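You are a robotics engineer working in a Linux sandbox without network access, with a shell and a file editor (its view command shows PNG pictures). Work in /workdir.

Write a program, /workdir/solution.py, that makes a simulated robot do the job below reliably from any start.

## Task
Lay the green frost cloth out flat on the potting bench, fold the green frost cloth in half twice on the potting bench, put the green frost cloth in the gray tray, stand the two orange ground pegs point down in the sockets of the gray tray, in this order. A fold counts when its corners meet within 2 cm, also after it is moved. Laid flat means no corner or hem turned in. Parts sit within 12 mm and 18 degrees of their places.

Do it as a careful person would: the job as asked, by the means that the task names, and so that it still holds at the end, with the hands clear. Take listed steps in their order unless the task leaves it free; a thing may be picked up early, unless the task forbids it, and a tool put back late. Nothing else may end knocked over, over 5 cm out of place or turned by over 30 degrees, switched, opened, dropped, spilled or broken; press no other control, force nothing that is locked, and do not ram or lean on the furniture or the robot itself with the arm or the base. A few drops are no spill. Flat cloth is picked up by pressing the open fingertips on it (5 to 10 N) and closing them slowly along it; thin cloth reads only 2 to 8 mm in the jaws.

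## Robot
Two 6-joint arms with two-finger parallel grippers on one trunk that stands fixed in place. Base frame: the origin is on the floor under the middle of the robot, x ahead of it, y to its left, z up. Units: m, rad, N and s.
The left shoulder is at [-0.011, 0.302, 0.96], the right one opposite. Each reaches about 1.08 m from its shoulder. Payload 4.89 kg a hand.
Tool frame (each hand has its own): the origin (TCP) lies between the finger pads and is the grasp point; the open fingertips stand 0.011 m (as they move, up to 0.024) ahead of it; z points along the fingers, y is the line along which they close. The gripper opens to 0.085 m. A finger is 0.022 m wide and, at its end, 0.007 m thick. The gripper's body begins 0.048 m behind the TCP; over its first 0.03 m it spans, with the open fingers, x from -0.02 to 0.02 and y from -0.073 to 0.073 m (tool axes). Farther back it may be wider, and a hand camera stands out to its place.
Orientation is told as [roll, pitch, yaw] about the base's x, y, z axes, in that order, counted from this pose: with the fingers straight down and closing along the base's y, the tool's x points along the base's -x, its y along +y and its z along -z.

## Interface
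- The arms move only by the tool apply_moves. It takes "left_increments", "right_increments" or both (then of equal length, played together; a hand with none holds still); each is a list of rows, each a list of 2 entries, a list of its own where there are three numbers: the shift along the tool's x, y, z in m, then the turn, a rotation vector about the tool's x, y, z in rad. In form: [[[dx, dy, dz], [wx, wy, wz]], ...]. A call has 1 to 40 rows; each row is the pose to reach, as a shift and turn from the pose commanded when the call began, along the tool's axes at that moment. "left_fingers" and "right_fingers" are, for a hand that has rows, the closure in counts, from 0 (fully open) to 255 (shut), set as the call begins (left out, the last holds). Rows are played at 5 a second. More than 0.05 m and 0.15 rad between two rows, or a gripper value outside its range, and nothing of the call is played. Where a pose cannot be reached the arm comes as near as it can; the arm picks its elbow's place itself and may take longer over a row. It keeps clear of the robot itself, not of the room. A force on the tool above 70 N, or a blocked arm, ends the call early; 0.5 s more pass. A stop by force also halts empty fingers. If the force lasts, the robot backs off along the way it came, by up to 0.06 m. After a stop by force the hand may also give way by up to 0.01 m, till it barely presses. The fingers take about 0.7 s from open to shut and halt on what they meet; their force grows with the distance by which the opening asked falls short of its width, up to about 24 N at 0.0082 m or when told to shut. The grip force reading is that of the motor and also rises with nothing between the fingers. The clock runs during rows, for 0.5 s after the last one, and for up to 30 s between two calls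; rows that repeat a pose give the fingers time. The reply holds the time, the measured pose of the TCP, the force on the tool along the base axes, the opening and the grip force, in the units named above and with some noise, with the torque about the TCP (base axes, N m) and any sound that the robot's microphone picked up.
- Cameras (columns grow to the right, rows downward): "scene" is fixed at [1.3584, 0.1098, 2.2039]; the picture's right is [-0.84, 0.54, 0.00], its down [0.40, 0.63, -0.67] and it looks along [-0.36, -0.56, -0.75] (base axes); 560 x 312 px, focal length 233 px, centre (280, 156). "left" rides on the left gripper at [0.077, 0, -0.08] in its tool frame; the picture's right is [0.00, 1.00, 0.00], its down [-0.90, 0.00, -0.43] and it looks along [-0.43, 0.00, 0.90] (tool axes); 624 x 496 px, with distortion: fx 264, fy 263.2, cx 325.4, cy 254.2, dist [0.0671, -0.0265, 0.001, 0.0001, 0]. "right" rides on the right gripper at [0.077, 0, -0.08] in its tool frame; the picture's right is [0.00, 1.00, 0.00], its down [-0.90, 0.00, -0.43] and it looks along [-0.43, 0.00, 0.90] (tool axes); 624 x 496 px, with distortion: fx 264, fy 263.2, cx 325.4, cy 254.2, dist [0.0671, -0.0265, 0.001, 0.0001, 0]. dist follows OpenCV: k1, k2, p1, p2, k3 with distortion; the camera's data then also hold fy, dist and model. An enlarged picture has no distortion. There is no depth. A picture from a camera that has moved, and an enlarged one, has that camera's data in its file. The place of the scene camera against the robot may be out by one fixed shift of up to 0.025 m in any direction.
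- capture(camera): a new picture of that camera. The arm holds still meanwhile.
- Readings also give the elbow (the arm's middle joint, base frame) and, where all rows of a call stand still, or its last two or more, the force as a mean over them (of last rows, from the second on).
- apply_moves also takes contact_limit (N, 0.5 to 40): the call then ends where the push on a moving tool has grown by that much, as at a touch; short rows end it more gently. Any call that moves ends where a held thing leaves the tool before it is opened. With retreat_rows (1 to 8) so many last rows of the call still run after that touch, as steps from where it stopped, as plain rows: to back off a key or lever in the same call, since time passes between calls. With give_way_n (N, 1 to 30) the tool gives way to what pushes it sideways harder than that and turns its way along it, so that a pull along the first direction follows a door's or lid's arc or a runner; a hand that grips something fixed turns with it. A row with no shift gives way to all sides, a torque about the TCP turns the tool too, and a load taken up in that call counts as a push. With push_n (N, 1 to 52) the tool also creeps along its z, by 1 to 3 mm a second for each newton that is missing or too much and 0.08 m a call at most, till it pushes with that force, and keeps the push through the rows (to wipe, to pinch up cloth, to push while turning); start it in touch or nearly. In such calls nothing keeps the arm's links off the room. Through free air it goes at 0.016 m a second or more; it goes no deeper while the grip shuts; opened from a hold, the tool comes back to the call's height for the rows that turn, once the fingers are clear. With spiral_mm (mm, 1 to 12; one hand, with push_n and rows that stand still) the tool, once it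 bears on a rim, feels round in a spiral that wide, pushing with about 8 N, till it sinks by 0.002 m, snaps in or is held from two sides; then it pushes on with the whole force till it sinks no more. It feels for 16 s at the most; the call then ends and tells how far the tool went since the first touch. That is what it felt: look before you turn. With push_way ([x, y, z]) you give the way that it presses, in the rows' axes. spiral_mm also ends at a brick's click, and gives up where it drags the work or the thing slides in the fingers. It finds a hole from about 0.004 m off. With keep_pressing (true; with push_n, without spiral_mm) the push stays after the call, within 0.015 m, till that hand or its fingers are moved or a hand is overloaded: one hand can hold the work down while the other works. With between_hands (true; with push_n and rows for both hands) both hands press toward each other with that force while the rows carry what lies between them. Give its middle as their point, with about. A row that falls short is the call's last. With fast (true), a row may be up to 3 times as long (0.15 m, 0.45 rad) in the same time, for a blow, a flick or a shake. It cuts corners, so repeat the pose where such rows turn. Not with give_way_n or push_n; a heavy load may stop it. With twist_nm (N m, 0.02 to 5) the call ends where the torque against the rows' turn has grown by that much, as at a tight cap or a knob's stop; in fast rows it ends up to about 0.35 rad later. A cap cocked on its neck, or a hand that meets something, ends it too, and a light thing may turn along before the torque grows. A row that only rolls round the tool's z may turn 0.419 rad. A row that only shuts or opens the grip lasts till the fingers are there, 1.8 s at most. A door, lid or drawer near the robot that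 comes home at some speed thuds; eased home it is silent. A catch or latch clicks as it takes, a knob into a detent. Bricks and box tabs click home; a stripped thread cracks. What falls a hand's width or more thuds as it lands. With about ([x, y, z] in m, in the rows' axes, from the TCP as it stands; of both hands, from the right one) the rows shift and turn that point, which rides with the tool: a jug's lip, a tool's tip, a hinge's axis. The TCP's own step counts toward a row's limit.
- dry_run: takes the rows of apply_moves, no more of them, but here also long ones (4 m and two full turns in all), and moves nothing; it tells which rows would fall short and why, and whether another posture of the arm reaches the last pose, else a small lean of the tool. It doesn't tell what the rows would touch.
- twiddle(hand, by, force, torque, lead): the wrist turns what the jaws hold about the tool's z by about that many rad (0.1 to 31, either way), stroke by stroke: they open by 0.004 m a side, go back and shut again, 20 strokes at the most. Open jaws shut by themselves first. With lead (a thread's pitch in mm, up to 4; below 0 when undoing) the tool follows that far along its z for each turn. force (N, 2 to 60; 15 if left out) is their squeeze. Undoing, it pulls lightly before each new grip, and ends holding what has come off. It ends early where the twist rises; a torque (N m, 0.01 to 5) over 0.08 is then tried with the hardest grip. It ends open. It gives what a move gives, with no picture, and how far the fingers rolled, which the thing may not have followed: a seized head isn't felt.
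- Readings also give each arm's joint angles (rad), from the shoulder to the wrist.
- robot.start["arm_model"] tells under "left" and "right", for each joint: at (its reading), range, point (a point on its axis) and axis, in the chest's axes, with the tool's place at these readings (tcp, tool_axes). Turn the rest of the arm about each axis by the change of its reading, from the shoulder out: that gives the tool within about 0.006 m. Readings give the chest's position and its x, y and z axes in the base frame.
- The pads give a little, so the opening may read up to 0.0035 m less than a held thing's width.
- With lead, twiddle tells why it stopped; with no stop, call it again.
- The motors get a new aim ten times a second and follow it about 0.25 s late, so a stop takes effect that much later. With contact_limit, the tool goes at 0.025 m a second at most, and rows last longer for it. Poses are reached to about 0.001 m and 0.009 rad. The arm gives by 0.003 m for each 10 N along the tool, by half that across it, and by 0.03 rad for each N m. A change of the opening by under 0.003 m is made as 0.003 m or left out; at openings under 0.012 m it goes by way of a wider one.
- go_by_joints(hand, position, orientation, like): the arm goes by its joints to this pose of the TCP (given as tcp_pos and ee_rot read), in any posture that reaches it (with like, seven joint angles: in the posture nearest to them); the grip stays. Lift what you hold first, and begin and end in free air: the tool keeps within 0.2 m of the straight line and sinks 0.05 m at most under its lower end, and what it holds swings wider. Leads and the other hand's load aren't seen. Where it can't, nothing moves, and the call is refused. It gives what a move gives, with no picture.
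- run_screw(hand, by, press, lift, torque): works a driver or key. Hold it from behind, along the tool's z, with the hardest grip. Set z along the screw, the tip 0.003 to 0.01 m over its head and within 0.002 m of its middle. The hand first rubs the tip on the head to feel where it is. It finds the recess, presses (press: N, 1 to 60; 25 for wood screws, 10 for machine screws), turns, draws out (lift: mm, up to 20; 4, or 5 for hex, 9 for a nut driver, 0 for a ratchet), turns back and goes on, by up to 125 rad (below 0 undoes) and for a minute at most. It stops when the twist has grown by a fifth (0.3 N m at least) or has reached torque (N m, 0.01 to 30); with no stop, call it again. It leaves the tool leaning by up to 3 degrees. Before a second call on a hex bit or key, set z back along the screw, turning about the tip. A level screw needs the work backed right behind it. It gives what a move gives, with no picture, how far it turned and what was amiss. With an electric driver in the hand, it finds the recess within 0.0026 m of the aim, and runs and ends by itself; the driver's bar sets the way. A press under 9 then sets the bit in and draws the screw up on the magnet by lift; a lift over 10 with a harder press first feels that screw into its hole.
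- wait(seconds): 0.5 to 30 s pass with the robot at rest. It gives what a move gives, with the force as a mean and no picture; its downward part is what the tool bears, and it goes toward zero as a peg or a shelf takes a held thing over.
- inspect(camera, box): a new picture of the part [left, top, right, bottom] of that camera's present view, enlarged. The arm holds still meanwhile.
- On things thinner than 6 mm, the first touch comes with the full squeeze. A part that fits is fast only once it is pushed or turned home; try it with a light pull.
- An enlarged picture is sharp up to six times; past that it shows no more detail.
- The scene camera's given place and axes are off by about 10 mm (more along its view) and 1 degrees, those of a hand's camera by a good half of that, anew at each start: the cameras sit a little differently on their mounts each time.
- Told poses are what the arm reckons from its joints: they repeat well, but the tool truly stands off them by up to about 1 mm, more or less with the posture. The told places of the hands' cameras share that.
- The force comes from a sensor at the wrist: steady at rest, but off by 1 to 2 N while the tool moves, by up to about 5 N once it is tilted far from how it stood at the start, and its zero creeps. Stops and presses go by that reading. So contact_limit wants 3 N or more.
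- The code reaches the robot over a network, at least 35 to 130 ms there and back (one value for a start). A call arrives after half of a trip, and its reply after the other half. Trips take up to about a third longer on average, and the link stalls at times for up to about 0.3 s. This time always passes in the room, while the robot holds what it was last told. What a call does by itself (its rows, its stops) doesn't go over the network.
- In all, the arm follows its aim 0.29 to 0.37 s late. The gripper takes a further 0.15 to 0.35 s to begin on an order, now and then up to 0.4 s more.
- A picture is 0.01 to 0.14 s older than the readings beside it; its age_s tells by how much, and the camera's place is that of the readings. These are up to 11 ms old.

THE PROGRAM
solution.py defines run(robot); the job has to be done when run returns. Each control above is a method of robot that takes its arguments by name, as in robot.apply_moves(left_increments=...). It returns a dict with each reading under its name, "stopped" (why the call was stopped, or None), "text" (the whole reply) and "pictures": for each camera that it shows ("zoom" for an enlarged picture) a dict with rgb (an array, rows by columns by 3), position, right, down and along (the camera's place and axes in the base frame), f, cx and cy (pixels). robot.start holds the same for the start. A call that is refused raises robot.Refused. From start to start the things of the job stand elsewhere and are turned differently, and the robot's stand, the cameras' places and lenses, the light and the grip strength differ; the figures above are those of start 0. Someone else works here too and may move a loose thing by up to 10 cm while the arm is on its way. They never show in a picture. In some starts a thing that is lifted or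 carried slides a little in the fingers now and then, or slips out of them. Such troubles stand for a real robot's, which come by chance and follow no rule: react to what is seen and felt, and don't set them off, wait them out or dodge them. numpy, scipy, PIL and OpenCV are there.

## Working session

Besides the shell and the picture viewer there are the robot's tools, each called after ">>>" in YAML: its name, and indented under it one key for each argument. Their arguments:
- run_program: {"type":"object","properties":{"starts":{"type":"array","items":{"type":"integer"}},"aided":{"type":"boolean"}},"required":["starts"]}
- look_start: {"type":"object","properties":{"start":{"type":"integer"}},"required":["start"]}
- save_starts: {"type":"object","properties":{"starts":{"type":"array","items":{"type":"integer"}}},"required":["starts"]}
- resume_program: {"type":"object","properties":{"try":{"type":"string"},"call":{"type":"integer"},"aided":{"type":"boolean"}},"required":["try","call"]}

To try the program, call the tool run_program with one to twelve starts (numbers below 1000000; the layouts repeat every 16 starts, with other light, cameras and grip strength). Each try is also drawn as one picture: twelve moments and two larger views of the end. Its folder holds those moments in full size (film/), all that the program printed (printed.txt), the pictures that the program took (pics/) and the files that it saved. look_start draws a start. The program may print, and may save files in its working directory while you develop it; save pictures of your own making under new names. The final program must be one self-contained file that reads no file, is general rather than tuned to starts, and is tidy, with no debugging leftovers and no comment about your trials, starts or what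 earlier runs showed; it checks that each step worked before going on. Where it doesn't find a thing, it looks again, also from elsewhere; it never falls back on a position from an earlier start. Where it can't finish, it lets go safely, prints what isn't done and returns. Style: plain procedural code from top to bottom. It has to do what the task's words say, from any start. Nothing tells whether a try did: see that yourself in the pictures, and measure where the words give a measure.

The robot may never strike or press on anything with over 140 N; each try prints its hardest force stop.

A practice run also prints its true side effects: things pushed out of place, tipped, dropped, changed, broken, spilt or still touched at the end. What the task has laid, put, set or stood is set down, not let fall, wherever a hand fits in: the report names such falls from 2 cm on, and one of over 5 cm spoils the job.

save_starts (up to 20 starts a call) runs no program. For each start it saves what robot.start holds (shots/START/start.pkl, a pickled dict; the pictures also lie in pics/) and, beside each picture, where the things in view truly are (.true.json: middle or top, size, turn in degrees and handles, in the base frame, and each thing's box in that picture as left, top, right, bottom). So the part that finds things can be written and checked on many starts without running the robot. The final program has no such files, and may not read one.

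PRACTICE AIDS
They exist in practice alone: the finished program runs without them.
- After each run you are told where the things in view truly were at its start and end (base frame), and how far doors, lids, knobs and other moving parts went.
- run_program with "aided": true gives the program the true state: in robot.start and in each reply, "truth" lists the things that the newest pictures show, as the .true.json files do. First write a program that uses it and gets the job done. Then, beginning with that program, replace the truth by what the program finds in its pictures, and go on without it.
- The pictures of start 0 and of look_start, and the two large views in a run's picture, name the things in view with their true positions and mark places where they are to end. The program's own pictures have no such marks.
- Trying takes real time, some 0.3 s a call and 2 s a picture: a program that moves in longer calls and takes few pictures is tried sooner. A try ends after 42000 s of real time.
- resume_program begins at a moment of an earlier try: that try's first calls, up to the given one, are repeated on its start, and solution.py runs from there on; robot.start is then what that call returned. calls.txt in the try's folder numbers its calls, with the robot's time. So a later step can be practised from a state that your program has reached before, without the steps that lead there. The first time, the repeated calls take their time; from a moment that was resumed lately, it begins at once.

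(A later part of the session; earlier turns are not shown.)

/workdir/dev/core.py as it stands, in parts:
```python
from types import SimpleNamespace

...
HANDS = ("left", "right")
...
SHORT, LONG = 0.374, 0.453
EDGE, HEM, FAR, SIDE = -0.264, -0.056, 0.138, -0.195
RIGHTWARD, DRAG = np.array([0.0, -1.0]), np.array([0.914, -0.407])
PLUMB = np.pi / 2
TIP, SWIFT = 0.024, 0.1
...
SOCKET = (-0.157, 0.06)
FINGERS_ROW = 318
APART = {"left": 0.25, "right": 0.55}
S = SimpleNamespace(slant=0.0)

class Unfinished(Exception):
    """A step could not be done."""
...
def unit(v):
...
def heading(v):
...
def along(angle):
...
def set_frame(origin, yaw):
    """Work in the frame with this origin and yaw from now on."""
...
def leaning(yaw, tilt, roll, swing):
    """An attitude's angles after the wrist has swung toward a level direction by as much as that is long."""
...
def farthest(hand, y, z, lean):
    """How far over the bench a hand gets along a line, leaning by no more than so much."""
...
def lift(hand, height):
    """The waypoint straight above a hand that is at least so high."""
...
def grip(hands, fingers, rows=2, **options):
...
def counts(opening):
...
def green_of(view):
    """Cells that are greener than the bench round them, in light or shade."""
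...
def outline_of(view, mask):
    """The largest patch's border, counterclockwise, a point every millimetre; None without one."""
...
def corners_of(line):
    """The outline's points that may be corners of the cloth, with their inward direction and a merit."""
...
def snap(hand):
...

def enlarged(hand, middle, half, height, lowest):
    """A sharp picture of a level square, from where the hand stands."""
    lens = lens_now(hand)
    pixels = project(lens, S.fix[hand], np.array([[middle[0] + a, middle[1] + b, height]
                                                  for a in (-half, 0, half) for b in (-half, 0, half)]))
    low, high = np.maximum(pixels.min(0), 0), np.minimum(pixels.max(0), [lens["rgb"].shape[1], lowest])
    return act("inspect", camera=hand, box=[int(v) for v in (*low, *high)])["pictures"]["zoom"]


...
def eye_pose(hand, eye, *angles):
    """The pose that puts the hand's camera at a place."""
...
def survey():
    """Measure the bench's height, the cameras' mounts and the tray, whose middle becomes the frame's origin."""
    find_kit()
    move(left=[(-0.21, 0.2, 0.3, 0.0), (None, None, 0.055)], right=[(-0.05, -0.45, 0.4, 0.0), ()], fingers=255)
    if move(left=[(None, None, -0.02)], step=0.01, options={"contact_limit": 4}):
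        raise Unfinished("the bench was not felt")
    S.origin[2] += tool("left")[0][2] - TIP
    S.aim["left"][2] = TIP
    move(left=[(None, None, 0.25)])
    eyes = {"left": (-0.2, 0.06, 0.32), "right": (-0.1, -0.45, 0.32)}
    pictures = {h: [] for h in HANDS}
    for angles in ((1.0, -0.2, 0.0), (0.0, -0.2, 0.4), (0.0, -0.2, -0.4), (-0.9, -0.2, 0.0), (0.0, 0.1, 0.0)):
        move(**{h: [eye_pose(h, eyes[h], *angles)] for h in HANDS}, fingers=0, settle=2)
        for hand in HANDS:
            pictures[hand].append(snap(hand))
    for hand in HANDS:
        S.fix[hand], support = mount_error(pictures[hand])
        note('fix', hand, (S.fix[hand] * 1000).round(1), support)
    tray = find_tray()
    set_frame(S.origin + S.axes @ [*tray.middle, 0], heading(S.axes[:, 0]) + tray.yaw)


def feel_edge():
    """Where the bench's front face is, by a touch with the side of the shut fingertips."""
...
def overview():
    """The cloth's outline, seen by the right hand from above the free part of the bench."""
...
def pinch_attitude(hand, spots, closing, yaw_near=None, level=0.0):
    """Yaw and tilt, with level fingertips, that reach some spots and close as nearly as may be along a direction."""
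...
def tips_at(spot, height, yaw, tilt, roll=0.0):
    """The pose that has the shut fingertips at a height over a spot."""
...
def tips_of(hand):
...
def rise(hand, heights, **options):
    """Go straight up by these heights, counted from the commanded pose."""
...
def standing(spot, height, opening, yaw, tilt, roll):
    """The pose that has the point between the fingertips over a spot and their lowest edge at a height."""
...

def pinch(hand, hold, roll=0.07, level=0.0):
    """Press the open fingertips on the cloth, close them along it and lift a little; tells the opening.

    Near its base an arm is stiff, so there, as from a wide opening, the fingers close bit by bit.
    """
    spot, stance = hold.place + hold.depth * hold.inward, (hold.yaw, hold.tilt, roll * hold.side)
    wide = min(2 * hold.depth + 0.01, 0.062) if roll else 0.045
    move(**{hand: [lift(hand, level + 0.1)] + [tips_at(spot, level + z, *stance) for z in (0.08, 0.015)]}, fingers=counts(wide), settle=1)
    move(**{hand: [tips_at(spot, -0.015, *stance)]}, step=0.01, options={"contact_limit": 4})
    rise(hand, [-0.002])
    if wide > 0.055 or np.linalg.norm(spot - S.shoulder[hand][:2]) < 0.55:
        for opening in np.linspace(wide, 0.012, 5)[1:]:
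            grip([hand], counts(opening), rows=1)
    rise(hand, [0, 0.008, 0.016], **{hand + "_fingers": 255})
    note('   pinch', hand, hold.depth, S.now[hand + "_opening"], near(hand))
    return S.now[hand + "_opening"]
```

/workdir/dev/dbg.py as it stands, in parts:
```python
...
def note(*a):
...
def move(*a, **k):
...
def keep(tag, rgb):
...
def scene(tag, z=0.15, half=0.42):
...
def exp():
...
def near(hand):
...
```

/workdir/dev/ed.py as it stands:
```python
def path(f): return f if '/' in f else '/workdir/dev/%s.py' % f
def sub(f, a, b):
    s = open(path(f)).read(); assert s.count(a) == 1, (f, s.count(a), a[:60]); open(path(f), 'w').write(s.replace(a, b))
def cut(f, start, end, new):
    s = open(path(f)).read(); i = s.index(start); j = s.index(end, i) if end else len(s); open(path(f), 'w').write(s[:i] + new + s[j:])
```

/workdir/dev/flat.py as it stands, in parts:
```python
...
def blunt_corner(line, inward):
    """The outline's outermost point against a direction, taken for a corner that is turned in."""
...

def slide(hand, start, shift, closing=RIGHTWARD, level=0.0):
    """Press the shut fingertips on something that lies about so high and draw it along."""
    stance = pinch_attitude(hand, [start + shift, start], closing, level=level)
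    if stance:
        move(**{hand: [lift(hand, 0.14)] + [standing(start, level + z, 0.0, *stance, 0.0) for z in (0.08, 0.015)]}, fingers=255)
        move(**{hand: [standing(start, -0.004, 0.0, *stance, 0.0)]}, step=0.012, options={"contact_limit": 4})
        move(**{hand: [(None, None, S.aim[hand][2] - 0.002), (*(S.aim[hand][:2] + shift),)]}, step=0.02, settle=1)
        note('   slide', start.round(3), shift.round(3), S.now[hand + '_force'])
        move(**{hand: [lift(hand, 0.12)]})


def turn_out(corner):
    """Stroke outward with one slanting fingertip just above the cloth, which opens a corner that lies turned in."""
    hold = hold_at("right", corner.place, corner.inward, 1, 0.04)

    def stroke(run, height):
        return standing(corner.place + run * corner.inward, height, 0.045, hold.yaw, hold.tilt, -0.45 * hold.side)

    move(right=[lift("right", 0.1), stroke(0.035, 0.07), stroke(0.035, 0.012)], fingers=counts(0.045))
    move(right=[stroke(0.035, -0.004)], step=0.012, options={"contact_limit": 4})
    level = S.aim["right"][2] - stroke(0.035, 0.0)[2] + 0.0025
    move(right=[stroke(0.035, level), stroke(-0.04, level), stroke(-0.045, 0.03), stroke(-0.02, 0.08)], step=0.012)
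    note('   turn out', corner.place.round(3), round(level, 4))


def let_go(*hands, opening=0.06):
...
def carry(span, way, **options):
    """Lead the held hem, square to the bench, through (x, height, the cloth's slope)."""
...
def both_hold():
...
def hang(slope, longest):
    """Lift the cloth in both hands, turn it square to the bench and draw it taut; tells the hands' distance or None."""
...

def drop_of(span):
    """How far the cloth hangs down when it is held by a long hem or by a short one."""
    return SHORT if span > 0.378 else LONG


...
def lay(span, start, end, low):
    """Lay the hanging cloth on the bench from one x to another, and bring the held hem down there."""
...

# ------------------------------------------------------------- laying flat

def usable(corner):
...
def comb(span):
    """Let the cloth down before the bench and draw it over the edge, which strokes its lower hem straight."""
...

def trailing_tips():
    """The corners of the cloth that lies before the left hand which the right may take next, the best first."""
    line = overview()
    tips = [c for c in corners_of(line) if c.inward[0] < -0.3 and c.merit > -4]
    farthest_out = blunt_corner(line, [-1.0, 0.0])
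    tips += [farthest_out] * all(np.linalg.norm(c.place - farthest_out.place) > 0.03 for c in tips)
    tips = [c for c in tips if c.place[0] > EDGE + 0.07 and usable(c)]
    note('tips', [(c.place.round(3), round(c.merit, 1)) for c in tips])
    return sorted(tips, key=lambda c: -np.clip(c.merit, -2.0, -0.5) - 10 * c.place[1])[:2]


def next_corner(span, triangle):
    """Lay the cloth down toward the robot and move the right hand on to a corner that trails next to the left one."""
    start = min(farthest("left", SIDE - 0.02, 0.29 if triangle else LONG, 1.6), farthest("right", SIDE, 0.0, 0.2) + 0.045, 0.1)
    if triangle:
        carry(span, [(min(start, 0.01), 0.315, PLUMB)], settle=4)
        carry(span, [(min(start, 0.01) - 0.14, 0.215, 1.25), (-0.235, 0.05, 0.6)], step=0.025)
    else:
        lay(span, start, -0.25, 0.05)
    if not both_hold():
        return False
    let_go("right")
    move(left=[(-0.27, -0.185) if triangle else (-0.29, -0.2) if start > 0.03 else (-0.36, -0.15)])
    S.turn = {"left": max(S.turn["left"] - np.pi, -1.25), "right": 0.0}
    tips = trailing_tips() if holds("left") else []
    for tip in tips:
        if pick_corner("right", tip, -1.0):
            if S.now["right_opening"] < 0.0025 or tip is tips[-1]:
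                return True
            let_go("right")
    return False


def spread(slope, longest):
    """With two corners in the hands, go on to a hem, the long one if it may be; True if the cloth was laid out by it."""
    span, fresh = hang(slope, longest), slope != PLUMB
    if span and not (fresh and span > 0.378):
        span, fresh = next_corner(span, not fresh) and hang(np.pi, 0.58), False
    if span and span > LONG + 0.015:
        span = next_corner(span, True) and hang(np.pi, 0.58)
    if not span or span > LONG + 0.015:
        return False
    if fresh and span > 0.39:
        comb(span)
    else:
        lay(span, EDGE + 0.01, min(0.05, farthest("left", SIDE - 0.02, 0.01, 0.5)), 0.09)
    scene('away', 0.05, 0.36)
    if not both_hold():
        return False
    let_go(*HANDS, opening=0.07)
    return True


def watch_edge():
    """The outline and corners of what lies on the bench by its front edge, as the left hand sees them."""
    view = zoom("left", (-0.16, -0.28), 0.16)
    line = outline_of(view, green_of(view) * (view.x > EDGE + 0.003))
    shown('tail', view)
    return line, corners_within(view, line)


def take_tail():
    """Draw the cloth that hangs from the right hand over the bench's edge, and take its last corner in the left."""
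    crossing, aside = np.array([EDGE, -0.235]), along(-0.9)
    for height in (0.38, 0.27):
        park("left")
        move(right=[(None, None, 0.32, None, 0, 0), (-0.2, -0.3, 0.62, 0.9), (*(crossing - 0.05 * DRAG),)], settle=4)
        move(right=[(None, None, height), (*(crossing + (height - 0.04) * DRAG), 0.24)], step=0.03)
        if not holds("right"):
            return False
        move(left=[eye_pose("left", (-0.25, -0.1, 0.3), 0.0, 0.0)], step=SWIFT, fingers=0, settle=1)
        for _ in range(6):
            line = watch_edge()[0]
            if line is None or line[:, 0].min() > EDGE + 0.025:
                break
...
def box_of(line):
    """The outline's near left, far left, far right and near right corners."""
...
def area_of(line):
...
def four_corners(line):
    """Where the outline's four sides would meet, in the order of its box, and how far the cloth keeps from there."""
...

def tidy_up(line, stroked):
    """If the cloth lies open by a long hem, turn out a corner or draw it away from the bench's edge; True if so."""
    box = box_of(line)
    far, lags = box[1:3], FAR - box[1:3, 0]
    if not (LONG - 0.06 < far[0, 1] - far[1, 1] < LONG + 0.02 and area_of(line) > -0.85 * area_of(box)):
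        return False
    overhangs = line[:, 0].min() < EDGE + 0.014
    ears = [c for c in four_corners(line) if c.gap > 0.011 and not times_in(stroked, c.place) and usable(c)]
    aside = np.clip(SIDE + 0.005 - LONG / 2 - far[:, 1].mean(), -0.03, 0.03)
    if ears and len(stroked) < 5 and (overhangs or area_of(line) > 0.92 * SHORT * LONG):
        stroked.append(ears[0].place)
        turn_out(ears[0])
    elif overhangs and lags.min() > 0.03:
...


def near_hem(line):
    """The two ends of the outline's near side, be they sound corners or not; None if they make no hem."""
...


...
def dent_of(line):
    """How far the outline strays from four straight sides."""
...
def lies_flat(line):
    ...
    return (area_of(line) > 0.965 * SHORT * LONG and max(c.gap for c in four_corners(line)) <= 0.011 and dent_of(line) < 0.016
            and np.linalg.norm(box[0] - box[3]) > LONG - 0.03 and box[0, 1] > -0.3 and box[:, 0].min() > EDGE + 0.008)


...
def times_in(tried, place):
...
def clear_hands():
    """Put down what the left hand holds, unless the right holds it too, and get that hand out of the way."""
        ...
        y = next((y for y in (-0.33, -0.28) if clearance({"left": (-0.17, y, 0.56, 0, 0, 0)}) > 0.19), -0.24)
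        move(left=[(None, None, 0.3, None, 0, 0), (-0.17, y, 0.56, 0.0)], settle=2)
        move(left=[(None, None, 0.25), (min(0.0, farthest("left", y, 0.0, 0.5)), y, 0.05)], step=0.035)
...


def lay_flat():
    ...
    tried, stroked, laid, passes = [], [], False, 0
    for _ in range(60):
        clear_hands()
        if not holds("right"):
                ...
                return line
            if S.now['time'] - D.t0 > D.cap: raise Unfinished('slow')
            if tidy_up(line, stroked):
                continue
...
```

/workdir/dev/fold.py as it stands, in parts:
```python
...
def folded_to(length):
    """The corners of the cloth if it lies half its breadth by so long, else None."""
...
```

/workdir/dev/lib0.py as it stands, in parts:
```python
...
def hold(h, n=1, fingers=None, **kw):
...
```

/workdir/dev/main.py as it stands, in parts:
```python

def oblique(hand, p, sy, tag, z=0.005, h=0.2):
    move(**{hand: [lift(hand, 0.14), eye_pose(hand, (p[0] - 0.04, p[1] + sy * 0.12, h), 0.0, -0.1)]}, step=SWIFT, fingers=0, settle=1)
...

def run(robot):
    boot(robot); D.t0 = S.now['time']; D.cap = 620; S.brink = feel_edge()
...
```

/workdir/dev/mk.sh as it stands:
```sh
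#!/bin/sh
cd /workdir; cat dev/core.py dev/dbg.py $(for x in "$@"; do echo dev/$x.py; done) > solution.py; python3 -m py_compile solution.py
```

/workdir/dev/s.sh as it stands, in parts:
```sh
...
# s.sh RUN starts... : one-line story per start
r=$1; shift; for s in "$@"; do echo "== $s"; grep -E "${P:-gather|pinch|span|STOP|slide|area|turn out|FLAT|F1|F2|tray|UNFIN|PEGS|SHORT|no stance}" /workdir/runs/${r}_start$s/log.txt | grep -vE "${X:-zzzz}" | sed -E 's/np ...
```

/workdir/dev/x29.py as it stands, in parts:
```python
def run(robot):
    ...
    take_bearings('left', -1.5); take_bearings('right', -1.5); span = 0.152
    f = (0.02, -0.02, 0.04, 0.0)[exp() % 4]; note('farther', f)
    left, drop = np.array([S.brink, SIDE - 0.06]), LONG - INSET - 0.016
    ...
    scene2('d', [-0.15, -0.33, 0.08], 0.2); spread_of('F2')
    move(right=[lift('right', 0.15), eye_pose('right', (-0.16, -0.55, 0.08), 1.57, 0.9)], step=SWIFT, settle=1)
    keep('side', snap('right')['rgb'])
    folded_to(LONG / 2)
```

View /workdir/dev/m.png

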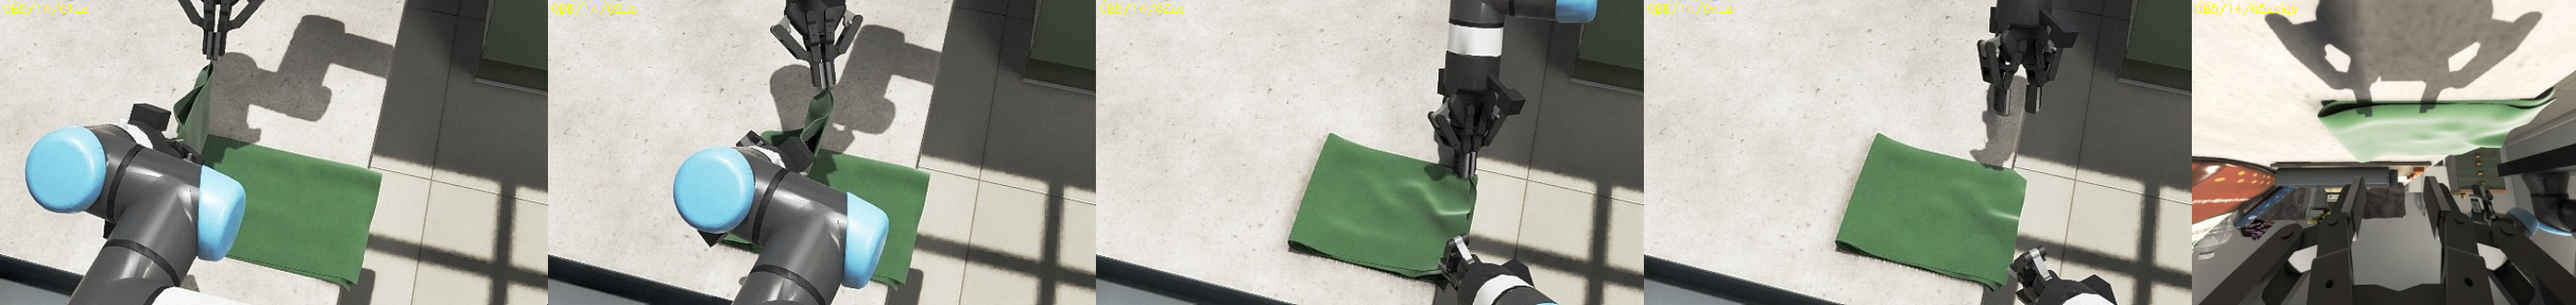

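```bash
cd /workdir; python3 - <<'E'
import sys; sys.path.insert(0,'dev')
from ed import *
s=open('dev/main.py').read()
i=s.index('def oblique'); j=s.index('def run(')
open('dev/dbg.py','a').write(s[i:j].replace('\n\n\n','\n'))
open('dev/main.py','w').write('\n\n'+s[j:])
sub('x29',"(0.02, -0.02, 0.04, 0.0)[exp() % 4]","(0.02, -0.02, 0.04, 0.06)[exp() % 4]")
sub('x29',"""    move(right=[lift('right', 0.15), eye_pose('right', (-0.16, -0.55, 0.08), 1.57, 0.9)], step=SWIFT, settle=1)
    keep('side', snap('right')['rgb'])
    folded_to(LONG / 2)
""","")
E
dev/mk.sh flat fold x29; cat dev/exp.txt
```

```text
1
```

>>> resume_program:
  try: "080_start14"
  call: 155
  aided: true

```text
start 14: the program ran to its end; ended at 332 s after 14 calls; force stops 0; side effects: none; picture: runs/086_start14/film.png
truly, at the start (base frame, m): green frost cloth middle [0.789, -0.185, 0.828], its own corners [[0.78, -0.066, 0.801], [0.687, -0.142, 0.816], [0.849, -0.288, 0.807], [0.803, -0.12, 0.839]], 16% lying open; potting bench top [1.11, 0.41, 0.8], turned -90.0 degrees; gray tray top [0.864, 0.25, 0.817], turned -90.0 degrees; orange ground peg middle [0.637, 0.318, 0.82], turned 180.0 degrees; orange ground peg middle [0.637, 0.182, 0.82], turned 0.0 degrees; frost kit board middle [0.812, 0.25, 0.806], turned -90.0 degrees; gray tray middle [0.851, 0.25, 0.838], turned -90.0 degrees
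truly, at the end (base frame, m): green frost cloth middle [0.655, -0.068, 0.804], its own corners [[0.557, 0.017, 0.792], [0.566, 0.023, 0.789], [0.562, 0.012, 0.79], [0.569, 0.021, 0.788]], 25% lying open; potting bench top [1.11, 0.41, 0.8], turned -90.0 degrees; gray tray top [0.864, 0.25, 0.817], turned -90.0 degrees; orange ground peg middle [0.637, 0.318, 0.82], turned 180.0 degrees; orange ground peg middle [0.637, 0.182, 0.82], turned 0.0 degrees; frost kit board middle [0.812, 0.25, 0.806], turned -90.0 degrees; gray tray middle [0.851, 0.25, 0.838], turned -90.0 degrees
```

>>> resume_program:
  try: "080_start14"
  call: 155
  aided: true

```text
start 14: the program ran to its end; ended at 333 s after 14 calls; force stops 0; side effects: none; picture: runs/087_start14/film.png
truly, at the start (base frame, m): green frost cloth middle [0.789, -0.185, 0.828], its own corners [[0.78, -0.066, 0.801], [0.687, -0.142, 0.816], [0.849, -0.288, 0.807], [0.803, -0.12, 0.839]], 16% lying open; potting bench top [1.11, 0.41, 0.8], turned -90.0 degrees; gray tray top [0.864, 0.25, 0.817], turned -90.0 degrees; orange ground peg middle [0.637, 0.318, 0.82], turned 180.0 degrees; orange ground peg middle [0.637, 0.182, 0.82], turned 0.0 degrees; frost kit board middle [0.812, 0.25, 0.806], turned -90.0 degrees; gray tray middle [0.851, 0.25, 0.838], turned -90.0 degrees
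truly, at the end (base frame, m): green frost cloth middle [0.665, -0.068, 0.803], its own corners [[0.558, 0.016, 0.796], [0.567, 0.023, 0.79], [0.561, 0.011, 0.792], [0.57, 0.02, 0.786]], 26% lying open; potting bench top [1.11, 0.41, 0.8], turned -90.0 degrees; gray tray top [0.864, 0.25, 0.817], turned -90.0 degrees; orange ground peg middle [0.637, 0.318, 0.82], turned 180.0 degrees; orange ground peg middle [0.637, 0.182, 0.82], turned 0.0 degrees; frost kit board middle [0.812, 0.25, 0.806], turned -90.0 degrees; gray tray middle [0.851, 0.25, 0.838], turned -90.0 degrees
```

>>> resume_program:
  try: "080_start14"
  call: 155
  aided: true

```text
start 14: the program ran to its end; ended at 334 s after 14 calls; force stops 0; side effects: none; picture: runs/088_start14/film.png
truly, at the start (base frame, m): green frost cloth middle [0.789, -0.185, 0.828], its own corners [[0.78, -0.066, 0.801], [0.687, -0.142, 0.816], [0.849, -0.288, 0.807], [0.803, -0.12, 0.839]], 16% lying open; potting bench top [1.11, 0.41, 0.8], turned -90.0 degrees; gray tray top [0.864, 0.25, 0.817], turned -90.0 degrees; orange ground peg middle [0.637, 0.318, 0.82], turned 180.0 degrees; orange ground peg middle [0.637, 0.182, 0.82], turned 0.0 degrees; frost kit board middle [0.812, 0.25, 0.806], turned -90.0 degrees; gray tray middle [0.851, 0.25, 0.838], turned -90.0 degrees
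truly, at the end (base frame, m): green frost cloth middle [0.665, -0.068, 0.803], its own corners [[0.556, 0.015, 0.798], [0.566, 0.022, 0.79], [0.561, 0.012, 0.792], [0.571, 0.019, 0.785]], 26% lying open; potting bench top [1.11, 0.41, 0.8], turned -90.0 degrees; gray tray top [0.864, 0.25, 0.817], turned -90.0 degrees; orange ground peg middle [0.637, 0.318, 0.82], turned 180.0 degrees; orange ground peg middle [0.637, 0.182, 0.82], turned 0.0 degrees; frost kit board middle [0.812, 0.25, 0.806], turned -90.0 degrees; gray tray middle [0.851, 0.25, 0.838], turned -90.0 degrees
```

```bash
cd /workdir; cat runs/08[678]_start14/log.txt | grep -vE "^ *[0-9]+ [a-d] open|over open" | cut -c1-200; dev/v.sh '08[678]' '_(c|d)\.' -6 300
```

```text
  310 farther -0.02
  321 look K [[-219,-247,190],[-214,-239,186],[-305,-237,-6],[-296,-227,-12]] d [ 10. 212.  15. 217.]
  324 rel K [[-303,-240,28],[-297,-231,28],[-306,-237,-6],[-297,-228,-12]] d [11. 36. 14. 42.]
  332 F2 K [[-309,-232,-8],[-300,-226,-11],[-304,-237,-10],[-297,-228,-12]] max3 13 max2 13
  310 farther 0.04
  322 look K [[-125,-246,141],[-120,-239,137],[-305,-238,-6],[-296,-228,-13]] d [  9. 234.  15. 231.]
  326 rel K [[-302,-239,28],[-296,-231,27],[-307,-238,-5],[-295,-229,-15]] d [10. 35. 18. 45.]
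  333 F2 K [[-308,-233,-4],[-299,-226,-10],[-305,-238,-8],[-296,-229,-14]] max3 16 max2 13
  310 farther 0.06
  322 look K [[-95,-247,124],[-90,-239,120],[-305,-237,-7],[-296,-229,-13]] d [ 10. 250.  13. 244.]
  326 rel K [[-303,-239,28],[-296,-231,28],[-306,-237,-7],[-294,-230,-15]] d [11. 37. 16. 45.]
  334 F2 K [[-310,-234,-2],[-300,-227,-10],[-305,-237,-8],[-295,-230,-15]] max3 20 max2 16
(300, 3228, 3)
```

View /workdir/dev/m.png

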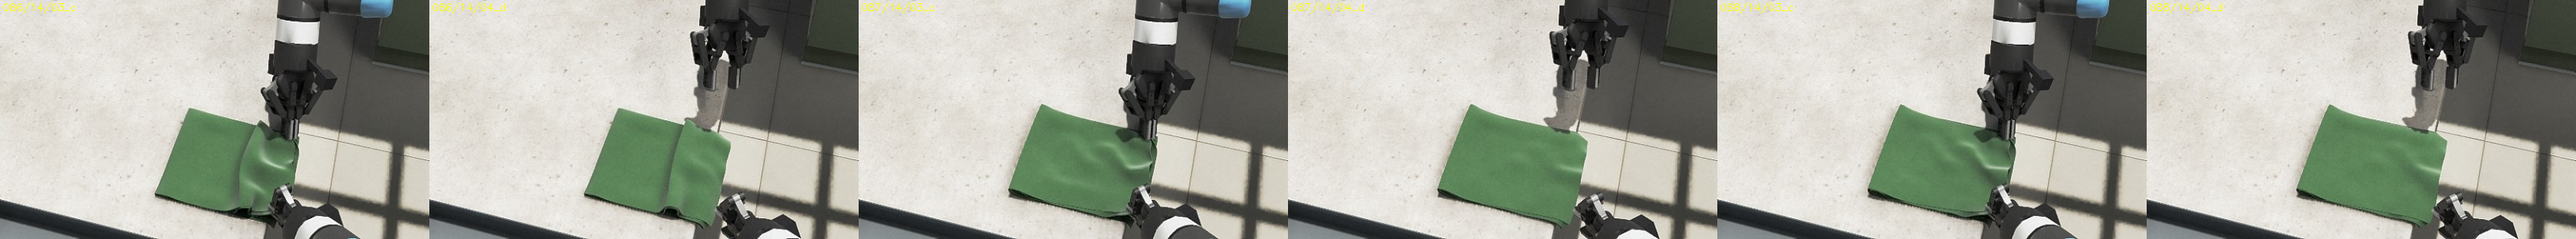

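```bash
cd /workdir; cat > dev/t14.py <<'E'
import glob,sys
exec(open('/workdir/dev/core.py').read()); exec(open('/workdir/dev/flat.py').read())
for f in sorted(glob.glob('/workdir/runs/083_start*/*_tray.jpg')):
    im=cv2.imread(f)[...,::-1][::-1,::-1].transpose(1,0,2).copy()
    yel=((im[...,0]>150)&(im[...,1]>150)&(im[...,2]<110)).astype(np.uint8)
    im=cv2.inpaint(im,cv2.dilate(yel,np.ones((3,3))),3,cv2.INPAINT_TELEA)
    v=SimpleNamespace(rgb=im,shown=im.sum(2)>20,corner=np.array([-0.26,-0.2]),cell=0.2/150)
    line=outline_of(v,green_of(v)); c=four_corners(line); b=np.array([k.tip for k in c])
    r=cv2.minAreaRect(line.astype(np.float32)*1000)
    print(f[14:26],(np.linalg.norm(b-np.roll(b,-1,0),axis=1)*1000).round(),[round(k.gap*1000) for k in c],'dent %.0f'%(dent_of(line)*1000),'area %.3f'%(area_of(line)/SHORT/LONG*4),np.round(sorted(r[1])), 'fill %.3f'%(area_of(line)*1e6/r[1][0]/r[1][1]), (b*1000).round().astype(int).tolist())
E
python3 dev/t14.py
```

```text
083_start14/ [240. 191. 237. 186.] [7, 4, 4, 4] dent 13 area 1.076 [203. 248.] fill 0.903 [[-117, 97], [122, 116], [139, -74], [-98, -87]]
083_start15/ [265. 190. 233. 205.] [30, 2, 1, 10] dent 24 area 1.051 [201. 253.] fill 0.875 [[-138, 127], [125, 96], [125, -94], [-107, -75]]
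083_start3/4 [237. 190. 236. 195.] [6, 0, 3, 6] dent 9 area 1.076 [206. 243.] fill 0.908 [[-115, 104], [123, 101], [125, -89], [-111, -91]]
083_start5/4 [250. 199. 230. 200.] [0, 6, 3, 4] dent 12 area 1.115 [212. 260.] fill 0.856 [[-143, 87], [103, 134], [136, -61], [-90, -106]]
083_start8/3 [225. 200. 232. 200.] [17, 8, 6, 30] dent 28 area 0.948 [205. 224.] fill 0.875 [[-138, 98], [86, 121], [105, -79], [-126, -102]]
```

```bash
cd /workdir; cp dev/core.py dev/core_083.py; cp dev/flat.py dev/flat_083.py; cp dev/fold.py dev/fold_083.py; python3 - <<'E'
import sys; sys.path.insert(0,'dev')
from ed import *
# ---- core
sub('core', """    set_frame(S.origin + S.axes @ [*tray.middle, 0], heading(S.axes[:, 0]) + tray.yaw)
""", """    set_frame(S.origin + S.axes @ [*tray.middle, 0], heading(S.axes[:, 0]) + tray.yaw)
    S.brink = feel_edge()
""")
sub('core', '''"""Measure the bench's height, the cameras' mounts and the tray, whose middle becomes the frame's origin."""''',
 '''"""Measure the bench's height and edge, the cameras' mounts and the tray, whose middle becomes the frame's origin."""''')
cut('core', 'def pinch(hand', None, '''def pinch(hand, hold, roll=0.07, level=0.0):
    """Press the open fingertips on the cloth, close them along it and lift a little; tells the opening.

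    Near its base an arm is stiff, so there, as from a wide opening, the fingers close bit by bit and ease off.
    """
    spot, stance = hold.place + hold.depth * hold.inward, (hold.yaw, hold.tilt, roll * hold.side)
    wide = min(2 * hold.depth + 0.01, 0.062) if roll else 0.045
    way = [lift(hand, level + 0.1)] + [tips_at(spot, level + z, *stance) for z in (0.08, 0.015)]
    move(**{hand: way}, fingers=counts(wide), settle=1)
    zero = S.now[hand + "_force"][2]; D.f = []
    move(**{hand: [tips_at(spot, -0.015, *stance)]}, step=0.01, options={"contact_limit": 4})
    rise(hand, [-0.002])
    if wide > 0.055 or np.linalg.norm(spot - S.shoulder[hand][:2]) < 0.58:
        for opening in (0.7 * wide + 0.003, 0.4 * wide + 0.008, 0.02, 0.016, 0.0125):
            grip([hand], counts(opening), rows=1)
            load = S.now[hand + "_force"][2] - zero; D.f.append(round(load))
            if load > 9:
                rise(hand, [min(0.00013 * (load - 4), 0.004)])
        rise(hand, [0.001])
    rise(hand, [0, 0.008, 0.016], **{hand + "_fingers": 255})
    note('   pinch', hand, hold.depth, S.now[hand + "_opening"], near(hand), *D.f)
    return S.now[hand + "_opening"]
''')
sub('core', "def enlarged(hand, middle, half, height, lowest):", "def enlarged(hand, middle, half, height, lowest=FINGERS_ROW):")
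# ---- flat
cut('flat', 'def slide(hand', 'def turn_out', '''def slide(hand, start, shift, closing=RIGHTWARD, level=0.0):
    """Press the shut fingertips on something that lies about so high and draw it along.

    Near its base an arm would jam on an outward stroke, so there the fingers trail.
    """
    stance = pinch_attitude(hand, [start + shift, start], closing, level=level)
    if not stance:
        return
    outward = start - S.shoulder[hand][:2]
    angles = leaning(*stance, 0.0, 0.5 * unit(shift) * (np.linalg.norm(outward) < 0.6 and outward @ shift > 0))
    move(**{hand: [lift(hand, 0.14)] + [standing(start, level + z, 0.0, *angles) for z in (0.08, 0.015)]}, fingers=255)
    move(**{hand: [standing(start, -0.004, 0.0, *angles)]}, step=0.012, options={"contact_limit": 4})
    move(**{hand: [(None, None, S.aim[hand][2] - 0.002), (*(S.aim[hand][:2] + shift),)]}, step=0.02, settle=1)
    note('   slide', start.round(3), shift.round(3), np.round(angles, 1), S.now[hand + '_force'])
    move(**{hand: [lift(hand, 0.12)]})


''')
cut('flat', 'def trailing_tips', 'def next_corner', '''def trailing_tips():
    """The corners of the cloth that trails from the left hand, first those that may end a long hem from there."""
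    line, held = overview(), tips_of("left")[:2]
    tips = [c for c in corners_of(line) if c.inward[0] < -0.3 and c.merit > -4]
    farthest_out = blunt_corner(line, [-1.0, 0.0])
    tips += [farthest_out] * all(np.linalg.norm(c.place - farthest_out.place) > 0.03 for c in tips)
    tips = [c for c in tips if c.place[0] > EDGE + 0.07 and usable(c)]
    note('tips', [(c.place.round(3), round(np.linalg.norm(c.place - held), 3), round(c.merit, 1)) for c in tips])
    return sorted(tips, key=lambda c: 25 * abs(np.linalg.norm(c.place - held) - LONG + 0.02) - np.clip(c.merit, -2.0, -0.7))[:2]


''')
cut('flat', 'def spread(', 'def watch_edge', '''def spread(slope, longest):
    """With two corners in the hands, go on to a long hem; True if the cloth was laid out by one."""
    span, fresh = hang(slope, longest), slope != PLUMB
    if span and not fresh:
        span = next_corner(span, True) and hang(np.pi, 0.58)
    if span and span > LONG + 0.015:
        span, fresh = next_corner(span, True) and hang(np.pi, 0.58), False
    elif span and span < 0.378 and fresh:
        span, fresh = next_corner(span, False) and hang(np.pi, 0.58), False
    if not span or not 0.378 < span < LONG + 0.015:
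        return False
    if fresh and span > 0.39:
        comb(span)
    else:
        lay(span, EDGE + 0.01, min(0.05, farthest("left", SIDE - 0.02, 0.01, 0.5)), 0.09)
    scene('away', 0.05, 0.36)
    if not both_hold():
        return False
    let_go(*HANDS, opening=0.07)
    return True


''')
sub('flat', "move(right=[(None, None, 0.32, None, 0, 0), (-0.2,", "move(right=[(*lift(\"right\", 0.32), None, 0, 0), (-0.2,")
sub('flat', "move(left=[(None, None, 0.3, None, 0, 0), (-0.17,", "move(left=[(*lift(\"left\", 0.3), None, 0, 0), (-0.17,")
cut('flat', 'def tidy_up', 'def near_hem', '''def tidy_up(line, strokes):
    """If the cloth lies open by a long hem, turn out a corner, draw it on from the edge or stretch a side; True if so."""
    box, corners, share = box_of(line), four_corners(line), area_of(line) / SHORT / LONG
    far, lags = box[1:3], FAR - box[1:3, 0]
    if not (LONG - 0.06 < far[0, 1] - far[1, 1] < LONG + 0.02 and area_of(line) > -0.85 * area_of(box)) or len(strokes) > 13:
        return False
    overhangs = line[:, 0].min() < EDGE + 0.014
    ears = [c for c in corners if c.gap > 0.011 and not times_in(strokes, c.place) and usable(c)]
    lack, end, start = max((length - np.linalg.norm(corners[a].tip - corners[b].tip), a, b)
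                           for a, b, length in ((3, 0, LONG), (2, 1, LONG), (1, 0, SHORT), (2, 3, SHORT)))
    if ears and (overhangs or share > 0.92):
        strokes.append(ears[0].place)
        turn_out(ears[0])
    elif overhangs and lags.max() > 0.004:
        side = lags.argmax()
        spot = line[np.argmin(np.linalg.norm(line - far[side] - 0.18 * (far[1 - side] - far[side]), axis=1))] - [0.03, 0.0]
        run = min(lags[side], np.ptp(lags) + 0.05, 0.09)
        aside = np.clip(SIDE + 0.005 - LONG / 2 - far[:, 1].mean(), -0.02, 0.02) + (-0.1 if side else 0.1) * run
        strokes.append(spot)
        slide("right", spot, np.array([run, aside]))
    elif not overhangs and share > 0.88 and 0.012 < lack < 0.07 and times_in(strokes[-2:], np.zeros(2)) < 2:
        strokes.append(np.zeros(2))
        slide("right", corners[end].place + 0.04 * corners[end].inward, lack * unit(corners[end].tip - corners[start].tip))
    else:
        return False
    return True


''')
sub('flat', "box[:, 0].min() > EDGE + 0.008)", "line[:, 0].min() > S.brink + 0.005)")
s=open('dev/flat.py').read().replace('stroked','strokes'); open('dev/flat.py','w').write(s)
E
sed -n '/^def next_corner/,/^def spread/p' dev/flat.py | head -5
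```

```text
def next_corner(span, triangle):
    """Lay the cloth down toward the robot and move the right hand on to a corner that trails next to the left one."""
    start = min(farthest("left", SIDE - 0.02, 0.29 if triangle else LONG, 1.6), farthest("right", SIDE, 0.0, 0.2) + 0.045, 0.1)
    if triangle:
        carry(span, [(min(start, 0.01), 0.315, PLUMB)], settle=4)
```

```bash
cd /workdir; python3 - <<'E'
import sys; sys.path.insert(0,'dev')
from ed import *
cut('flat', 'def drop_of', '# ------------------------------------------------------------- laying flat', '''def lay_away(span):
    """Lay the cloth that hangs by a long hem on the bench, away from the robot, touching down at a shallow angle."""
    start, end, low = EDGE + 0.01, min(0.05, farthest("left", SIDE - 0.02, 0.01, 0.5)), 0.09
    runs = np.linspace(0, end - start, 9)
    falls = np.interp(runs, (0, 0.05, 0.12, 0.205, 0.305), (0.008, 0.026, 0.053, 0.118, 0.224))
    heights = np.maximum(low, SHORT - falls)
    bends = np.minimum(2.4 * runs, np.interp(heights, (0.07, 0.15, 0.26), (1.0, 0.6, 0.33)))
    if carry(span, [(start, SHORT + 0.02, PLUMB)], settle=4):
        carry(span, [*zip(start + runs, heights, PLUMB + bends), (end, low, 2.95)], step=0.025, settle=1)


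''')
cut('flat', 'def next_corner', '    S.turn = {"left": max(', '''def next_corner(span):
    """Lay the cloth down toward the robot and move the right hand on to one of the corners that trail."""
    start = min(farthest("left", SIDE - 0.02, 0.29, 1.6), farthest("right", SIDE, 0.0, 0.2) + 0.045, 0.01)
    carry(span, [(start, 0.315, PLUMB)], settle=4)
    carry(span, [(start - 0.14, 0.215, 1.25), (-0.235, 0.05, 0.6)], step=0.025)
    if not both_hold():
        return False
    let_go("right")
    move(left=[(-0.27, -0.185)])
''')
cut('flat', '    if span and not fresh:\n        span = next_corner', '    if not span or not 0.378', '''    if span and not fresh:
        span = next_corner(span) and hang(np.pi, 0.58)
    if span and span > LONG + 0.015:
        span, fresh = next_corner(span) and hang(np.pi, 0.58), False
''')
sub('flat', '''        lay(span, EDGE + 0.01, min(0.05, farthest("left", SIDE - 0.02, 0.01, 0.5)), 0.09)''', '        lay_away(span)')
cut('flat', 'def tidy_up', 'def near_hem', '''def tidy_up(line, done):
    """If the cloth lies open by a long hem, turn out a corner, draw it on from the edge or stretch a side; True if so."""
    box, corners, share = box_of(line), four_corners(line), area_of(line) / SHORT / LONG
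    far, lags = box[1:3], FAR - box[1:3, 0]
    if not (LONG - 0.06 < far[0, 1] - far[1, 1] < LONG + 0.02 and area_of(line) > -0.85 * area_of(box)):
        return False
    overhangs = line[:, 0].min() < EDGE + 0.014
    ears = [c for c in corners if c.gap > 0.011 and not times_in(done["ears"], c.place) and usable(c)]
    lack, end, start = max((length - np.linalg.norm(corners[a].tip - corners[b].tip), a, b)
                           for a, b, length in ((3, 0, LONG), (2, 1, LONG), (1, 0, SHORT), (2, 3, SHORT)))
    if ears and (overhangs or share > 0.92) and len(done["ears"]) < 5:
        done["ears"].append(ears[0].place)
        turn_out(ears[0])
    elif overhangs and lags.max() > 0.004 and len(done["pulls"]) < 8:
        side = lags.argmax()
        spot = line[np.argmin(np.linalg.norm(line - far[side] - 0.18 * (far[1 - side] - far[side]), axis=1))] - [0.03, 0.0]
        run = min(lags[side], np.ptp(lags) + 0.05, 0.09)
        aside = np.clip(SIDE + 0.005 - LONG / 2 - far[:, 1].mean(), -0.02, 0.02) + (-0.1 if side else 0.1) * run
        done["pulls"].append(spot)
        slide("right", spot, np.array([run, aside]))
    elif not overhangs and share > 0.88 and 0.012 < lack < 0.07 and len(done["stretches"]) < 2:
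        done["stretches"].append(corners[end].place)
        slide("right", corners[end].place + 0.04 * corners[end].inward, lack * unit(corners[end].tip - corners[start].tip))
    else:
        return False
    return True


''')
sub('flat', "tried, strokes, laid, passes = [], [], False, 0", "tried, done, laid, passes = [], defaultdict(list), False, 0")
sub('flat', "if tidy_up(line, strokes):", "if tidy_up(line, done):")
sub('flat', "strokes, passes = [], passes + 1", "done, passes = defaultdict(list), passes + 1")
sub('core', "from types import SimpleNamespace", "from collections import defaultdict\nfrom types import SimpleNamespace")
sub('flat', """    for _ in range(60):
        clear_hands()""", """    while S.now["time"] < PATIENCE:
        clear_hands()""")
sub('flat', """            if S.now['time'] - D.t0 > D.cap: raise Unfinished('slow')\n""", "")
sub('core', "FINGERS_ROW = 318\n", "FINGERS_ROW = 318\nPATIENCE = 3000\n")
E
sed -n '/^def lay_flat/,$p' dev/flat.py
```

```text
def lay_flat():
    """Open the cloth till it lies flat with a long hem toward the robot; tells its outline."""
    tried, done, laid, passes = [], defaultdict(list), False, 0
    while S.now["time"] < PATIENCE:
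        clear_hands()
        if not holds("right"):
            line = overview()
            note('area %.2f' % (area_of(line) / SHORT / LONG), *(['gaps', [round(c.gap * 1000) for c in four_corners(line)], 'dent %.0f' % (dent_of(line) * 1000), 'T', D.truth and D.truth['lies_open']] if area_of(line) > 0.8 * SHORT * LONG else []))
            if lies_flat(line):
                return line
            if tidy_up(line, done):
                continue
            share = area_of(line) / SHORT / LONG
            hem = near_hem(line) if (share > 0.3 if laid else share > 0.55 and not lies_folded(line)) else None
            done, passes = defaultdict(list), passes + 1
            if hem and passes < 6 and draw_off_board(hem):
                continue
            if hem and passes < 6 and all(map(usable, hem)):
                laid = not take_hem(hem) or spread(0.0, np.linalg.norm(hem[0].place - hem[1].place) + 0.04)
                continue
            take_any(line, tried)
        laid, passes = False, 0
        if holds("right") and take_tail():
            S.turn = {h: np.pi / 2 for h in HANDS}
            laid = spread(PLUMB, 0.6)
    raise Unfinished("the cloth does not lie flat")
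```

```bash
cd /workdir; for s in 2 3 5 8 14 15 10; do grep -E "FLAT|before K" runs/083_start$s/log.txt | head -2 | cut -c1-130 | sed -E 's/ +/ /g; s/np.float64//g'; grep -B3 "FOLD" runs/083_start$s/log.txt | grep pinch | head -2; done;  grep -E "before K" runs/083_start{3,5,8,14,15}/log.txt | cut -c1-150
```

```text
 449 FLAT box [[-210,-177],[168,-190],[156,-639],[-212,-637]] sides [378. 449. 368. 460.] gaps [4, 11, 5, 6] dent 12 area 0.979
 504 before K [[-308,-217,-5],[-303,-218,-4],[-284,-671,1],[-284,-667,3]] d [ 5. 454. 4. 451.]
  477    pinch left 0.0 0.0029 k1 166
 359 FLAT box [[-173,-228],[202,-224],[219,-678],[-158,-682]] sides [375. 454. 376. 455.] gaps [8, 7, 11, 5] dent 7 area 0.993
 412 before K [[-284,-666,4],[-286,-666,1],[-302,-218,-9],[-307,-218,0]] d [ 4. 448. 10. 449.]
  384    pinch left 0.0 0.0026 k3 164
 322 FLAT box [[-225,-169],[143,-194],[131,-638],[-246,-624]] sides [369. 445. 377. 456.] gaps [0, 5, 4, 3] dent 9 area 0.989
 376 before K [[-287,-663,3],[-291,-663,1],[-295,-207,-3],[-304,-210,-7]] d [ 4. 456. 10. 454.]
  347    pinch left 0.0 0.0024 k2 170
 225 FLAT box [[-204,-161],[168,-184],[156,-633],[-225,-617]] sides [373. 449. 382. 456.] gaps [5, 5, 10, 5] dent 11 area 0.989
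 281 before K [[-305,-218,-9],[-307,-224,4],[-286,-669,5],[-281,-669,3]] d [ 14. 446. 5. 451.]
  253    pinch left 0.0 0.0025 k1 163
 203 FLAT box [[-203,-154],[170,-182],[148,-628],[-227,-609]] sides [374. 447. 376. 456.] gaps [3, 3, 5, 5] dent 10 area 0.986
 259 before K [[-308,-214,-14],[-311,-217,-8],[-285,-668,3],[-287,-670,1]] d [ 7. 452. 3. 457.]
  230    pinch left 0.0 0.003 k0 170
 489 FLAT box [[-199,-186],[174,-191],[170,-644],[-206,-638]] sides [373. 453. 376. 452.] gaps [6, 4, 7, 2] dent 6 area 0.996
 544 before K [[-289,-671,2],[-291,-668,1],[-305,-213,-8],[-305,-222,-7]] d [ 4. 455. 9. 450.]
  514    pinch left 0.0 0.003 k3 165
 668 FLAT box [[-211,-193],[161,-186],[176,-637],[-193,-648]] sides [373. 451. 369. 455.] gaps [4, 6, 5, 6] dent 7 area 0.991
 719 before K [[-308,-216,2],[-292,-222,-17],[-287,-670,1],[-281,-660,13]] d [ 26. 448. 17. 445.]
  692    pinch left 0.0 0.0023 k1 156
runs/083_start3/log.txt:  412    before K [[-284,-666,4],[-286,-666,1],[-302,-218,-9],[-307,-218,0]] d [  4. 448.  10. 449.]
runs/083_start3/log.txt:  480    before K [[-297,-264,-12],[-286,-259,-16],[-305,-266,-6],[-297,-259,-14]] d [13. 23. 13.  5.]
runs/083_start5/log.txt:  376    before K [[-287,-663,3],[-291,-663,1],[-295,-207,-3],[-304,-210,-7]] d [  4. 456.  10. 454.]
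runs/083_start5/log.txt:  448    before K [[-298,-287,0],[-293,-292,-14],[-318,-309,-27],[-309,-303,-40]] d [16. 33. 17. 44.]
runs/083_start8/log.txt:  281    before K [[-305,-218,-9],[-307,-224,4],[-286,-669,5],[-281,-669,3]] d [ 14. 446.   5. 451.]
runs/083_start8/log.txt:  348    before K [[-315,-278,-25],[-300,-274,-33],[-300,-273,-12],[-300,-267,-8]] d [17. 21.  7. 25.]
runs/083_start14/log.txt:  259    before K [[-308,-214,-14],[-311,-217,-8],[-285,-668,3],[-287,-670,1]] d [  7. 452.   3. 457.]
runs/083_start14/log.txt:  327    before K [[-310,-255,-7],[-307,-247,-6],[-301,-258,-10],[-300,-250,-12]] d [ 9. 13.  8. 12.]
runs/083_start15/log.txt:  544    before K [[-289,-671,2],[-291,-668,1],[-305,-213,-8],[-305,-222,-7]] d [  4. 455.   9. 450.]
runs/083_start15/log.txt:  612    before K [[-308,-273,-15],[-292,-253,-18],[-313,-259,-4],[-311,-253,-4]] d [26. 26.  6. 23.]
```

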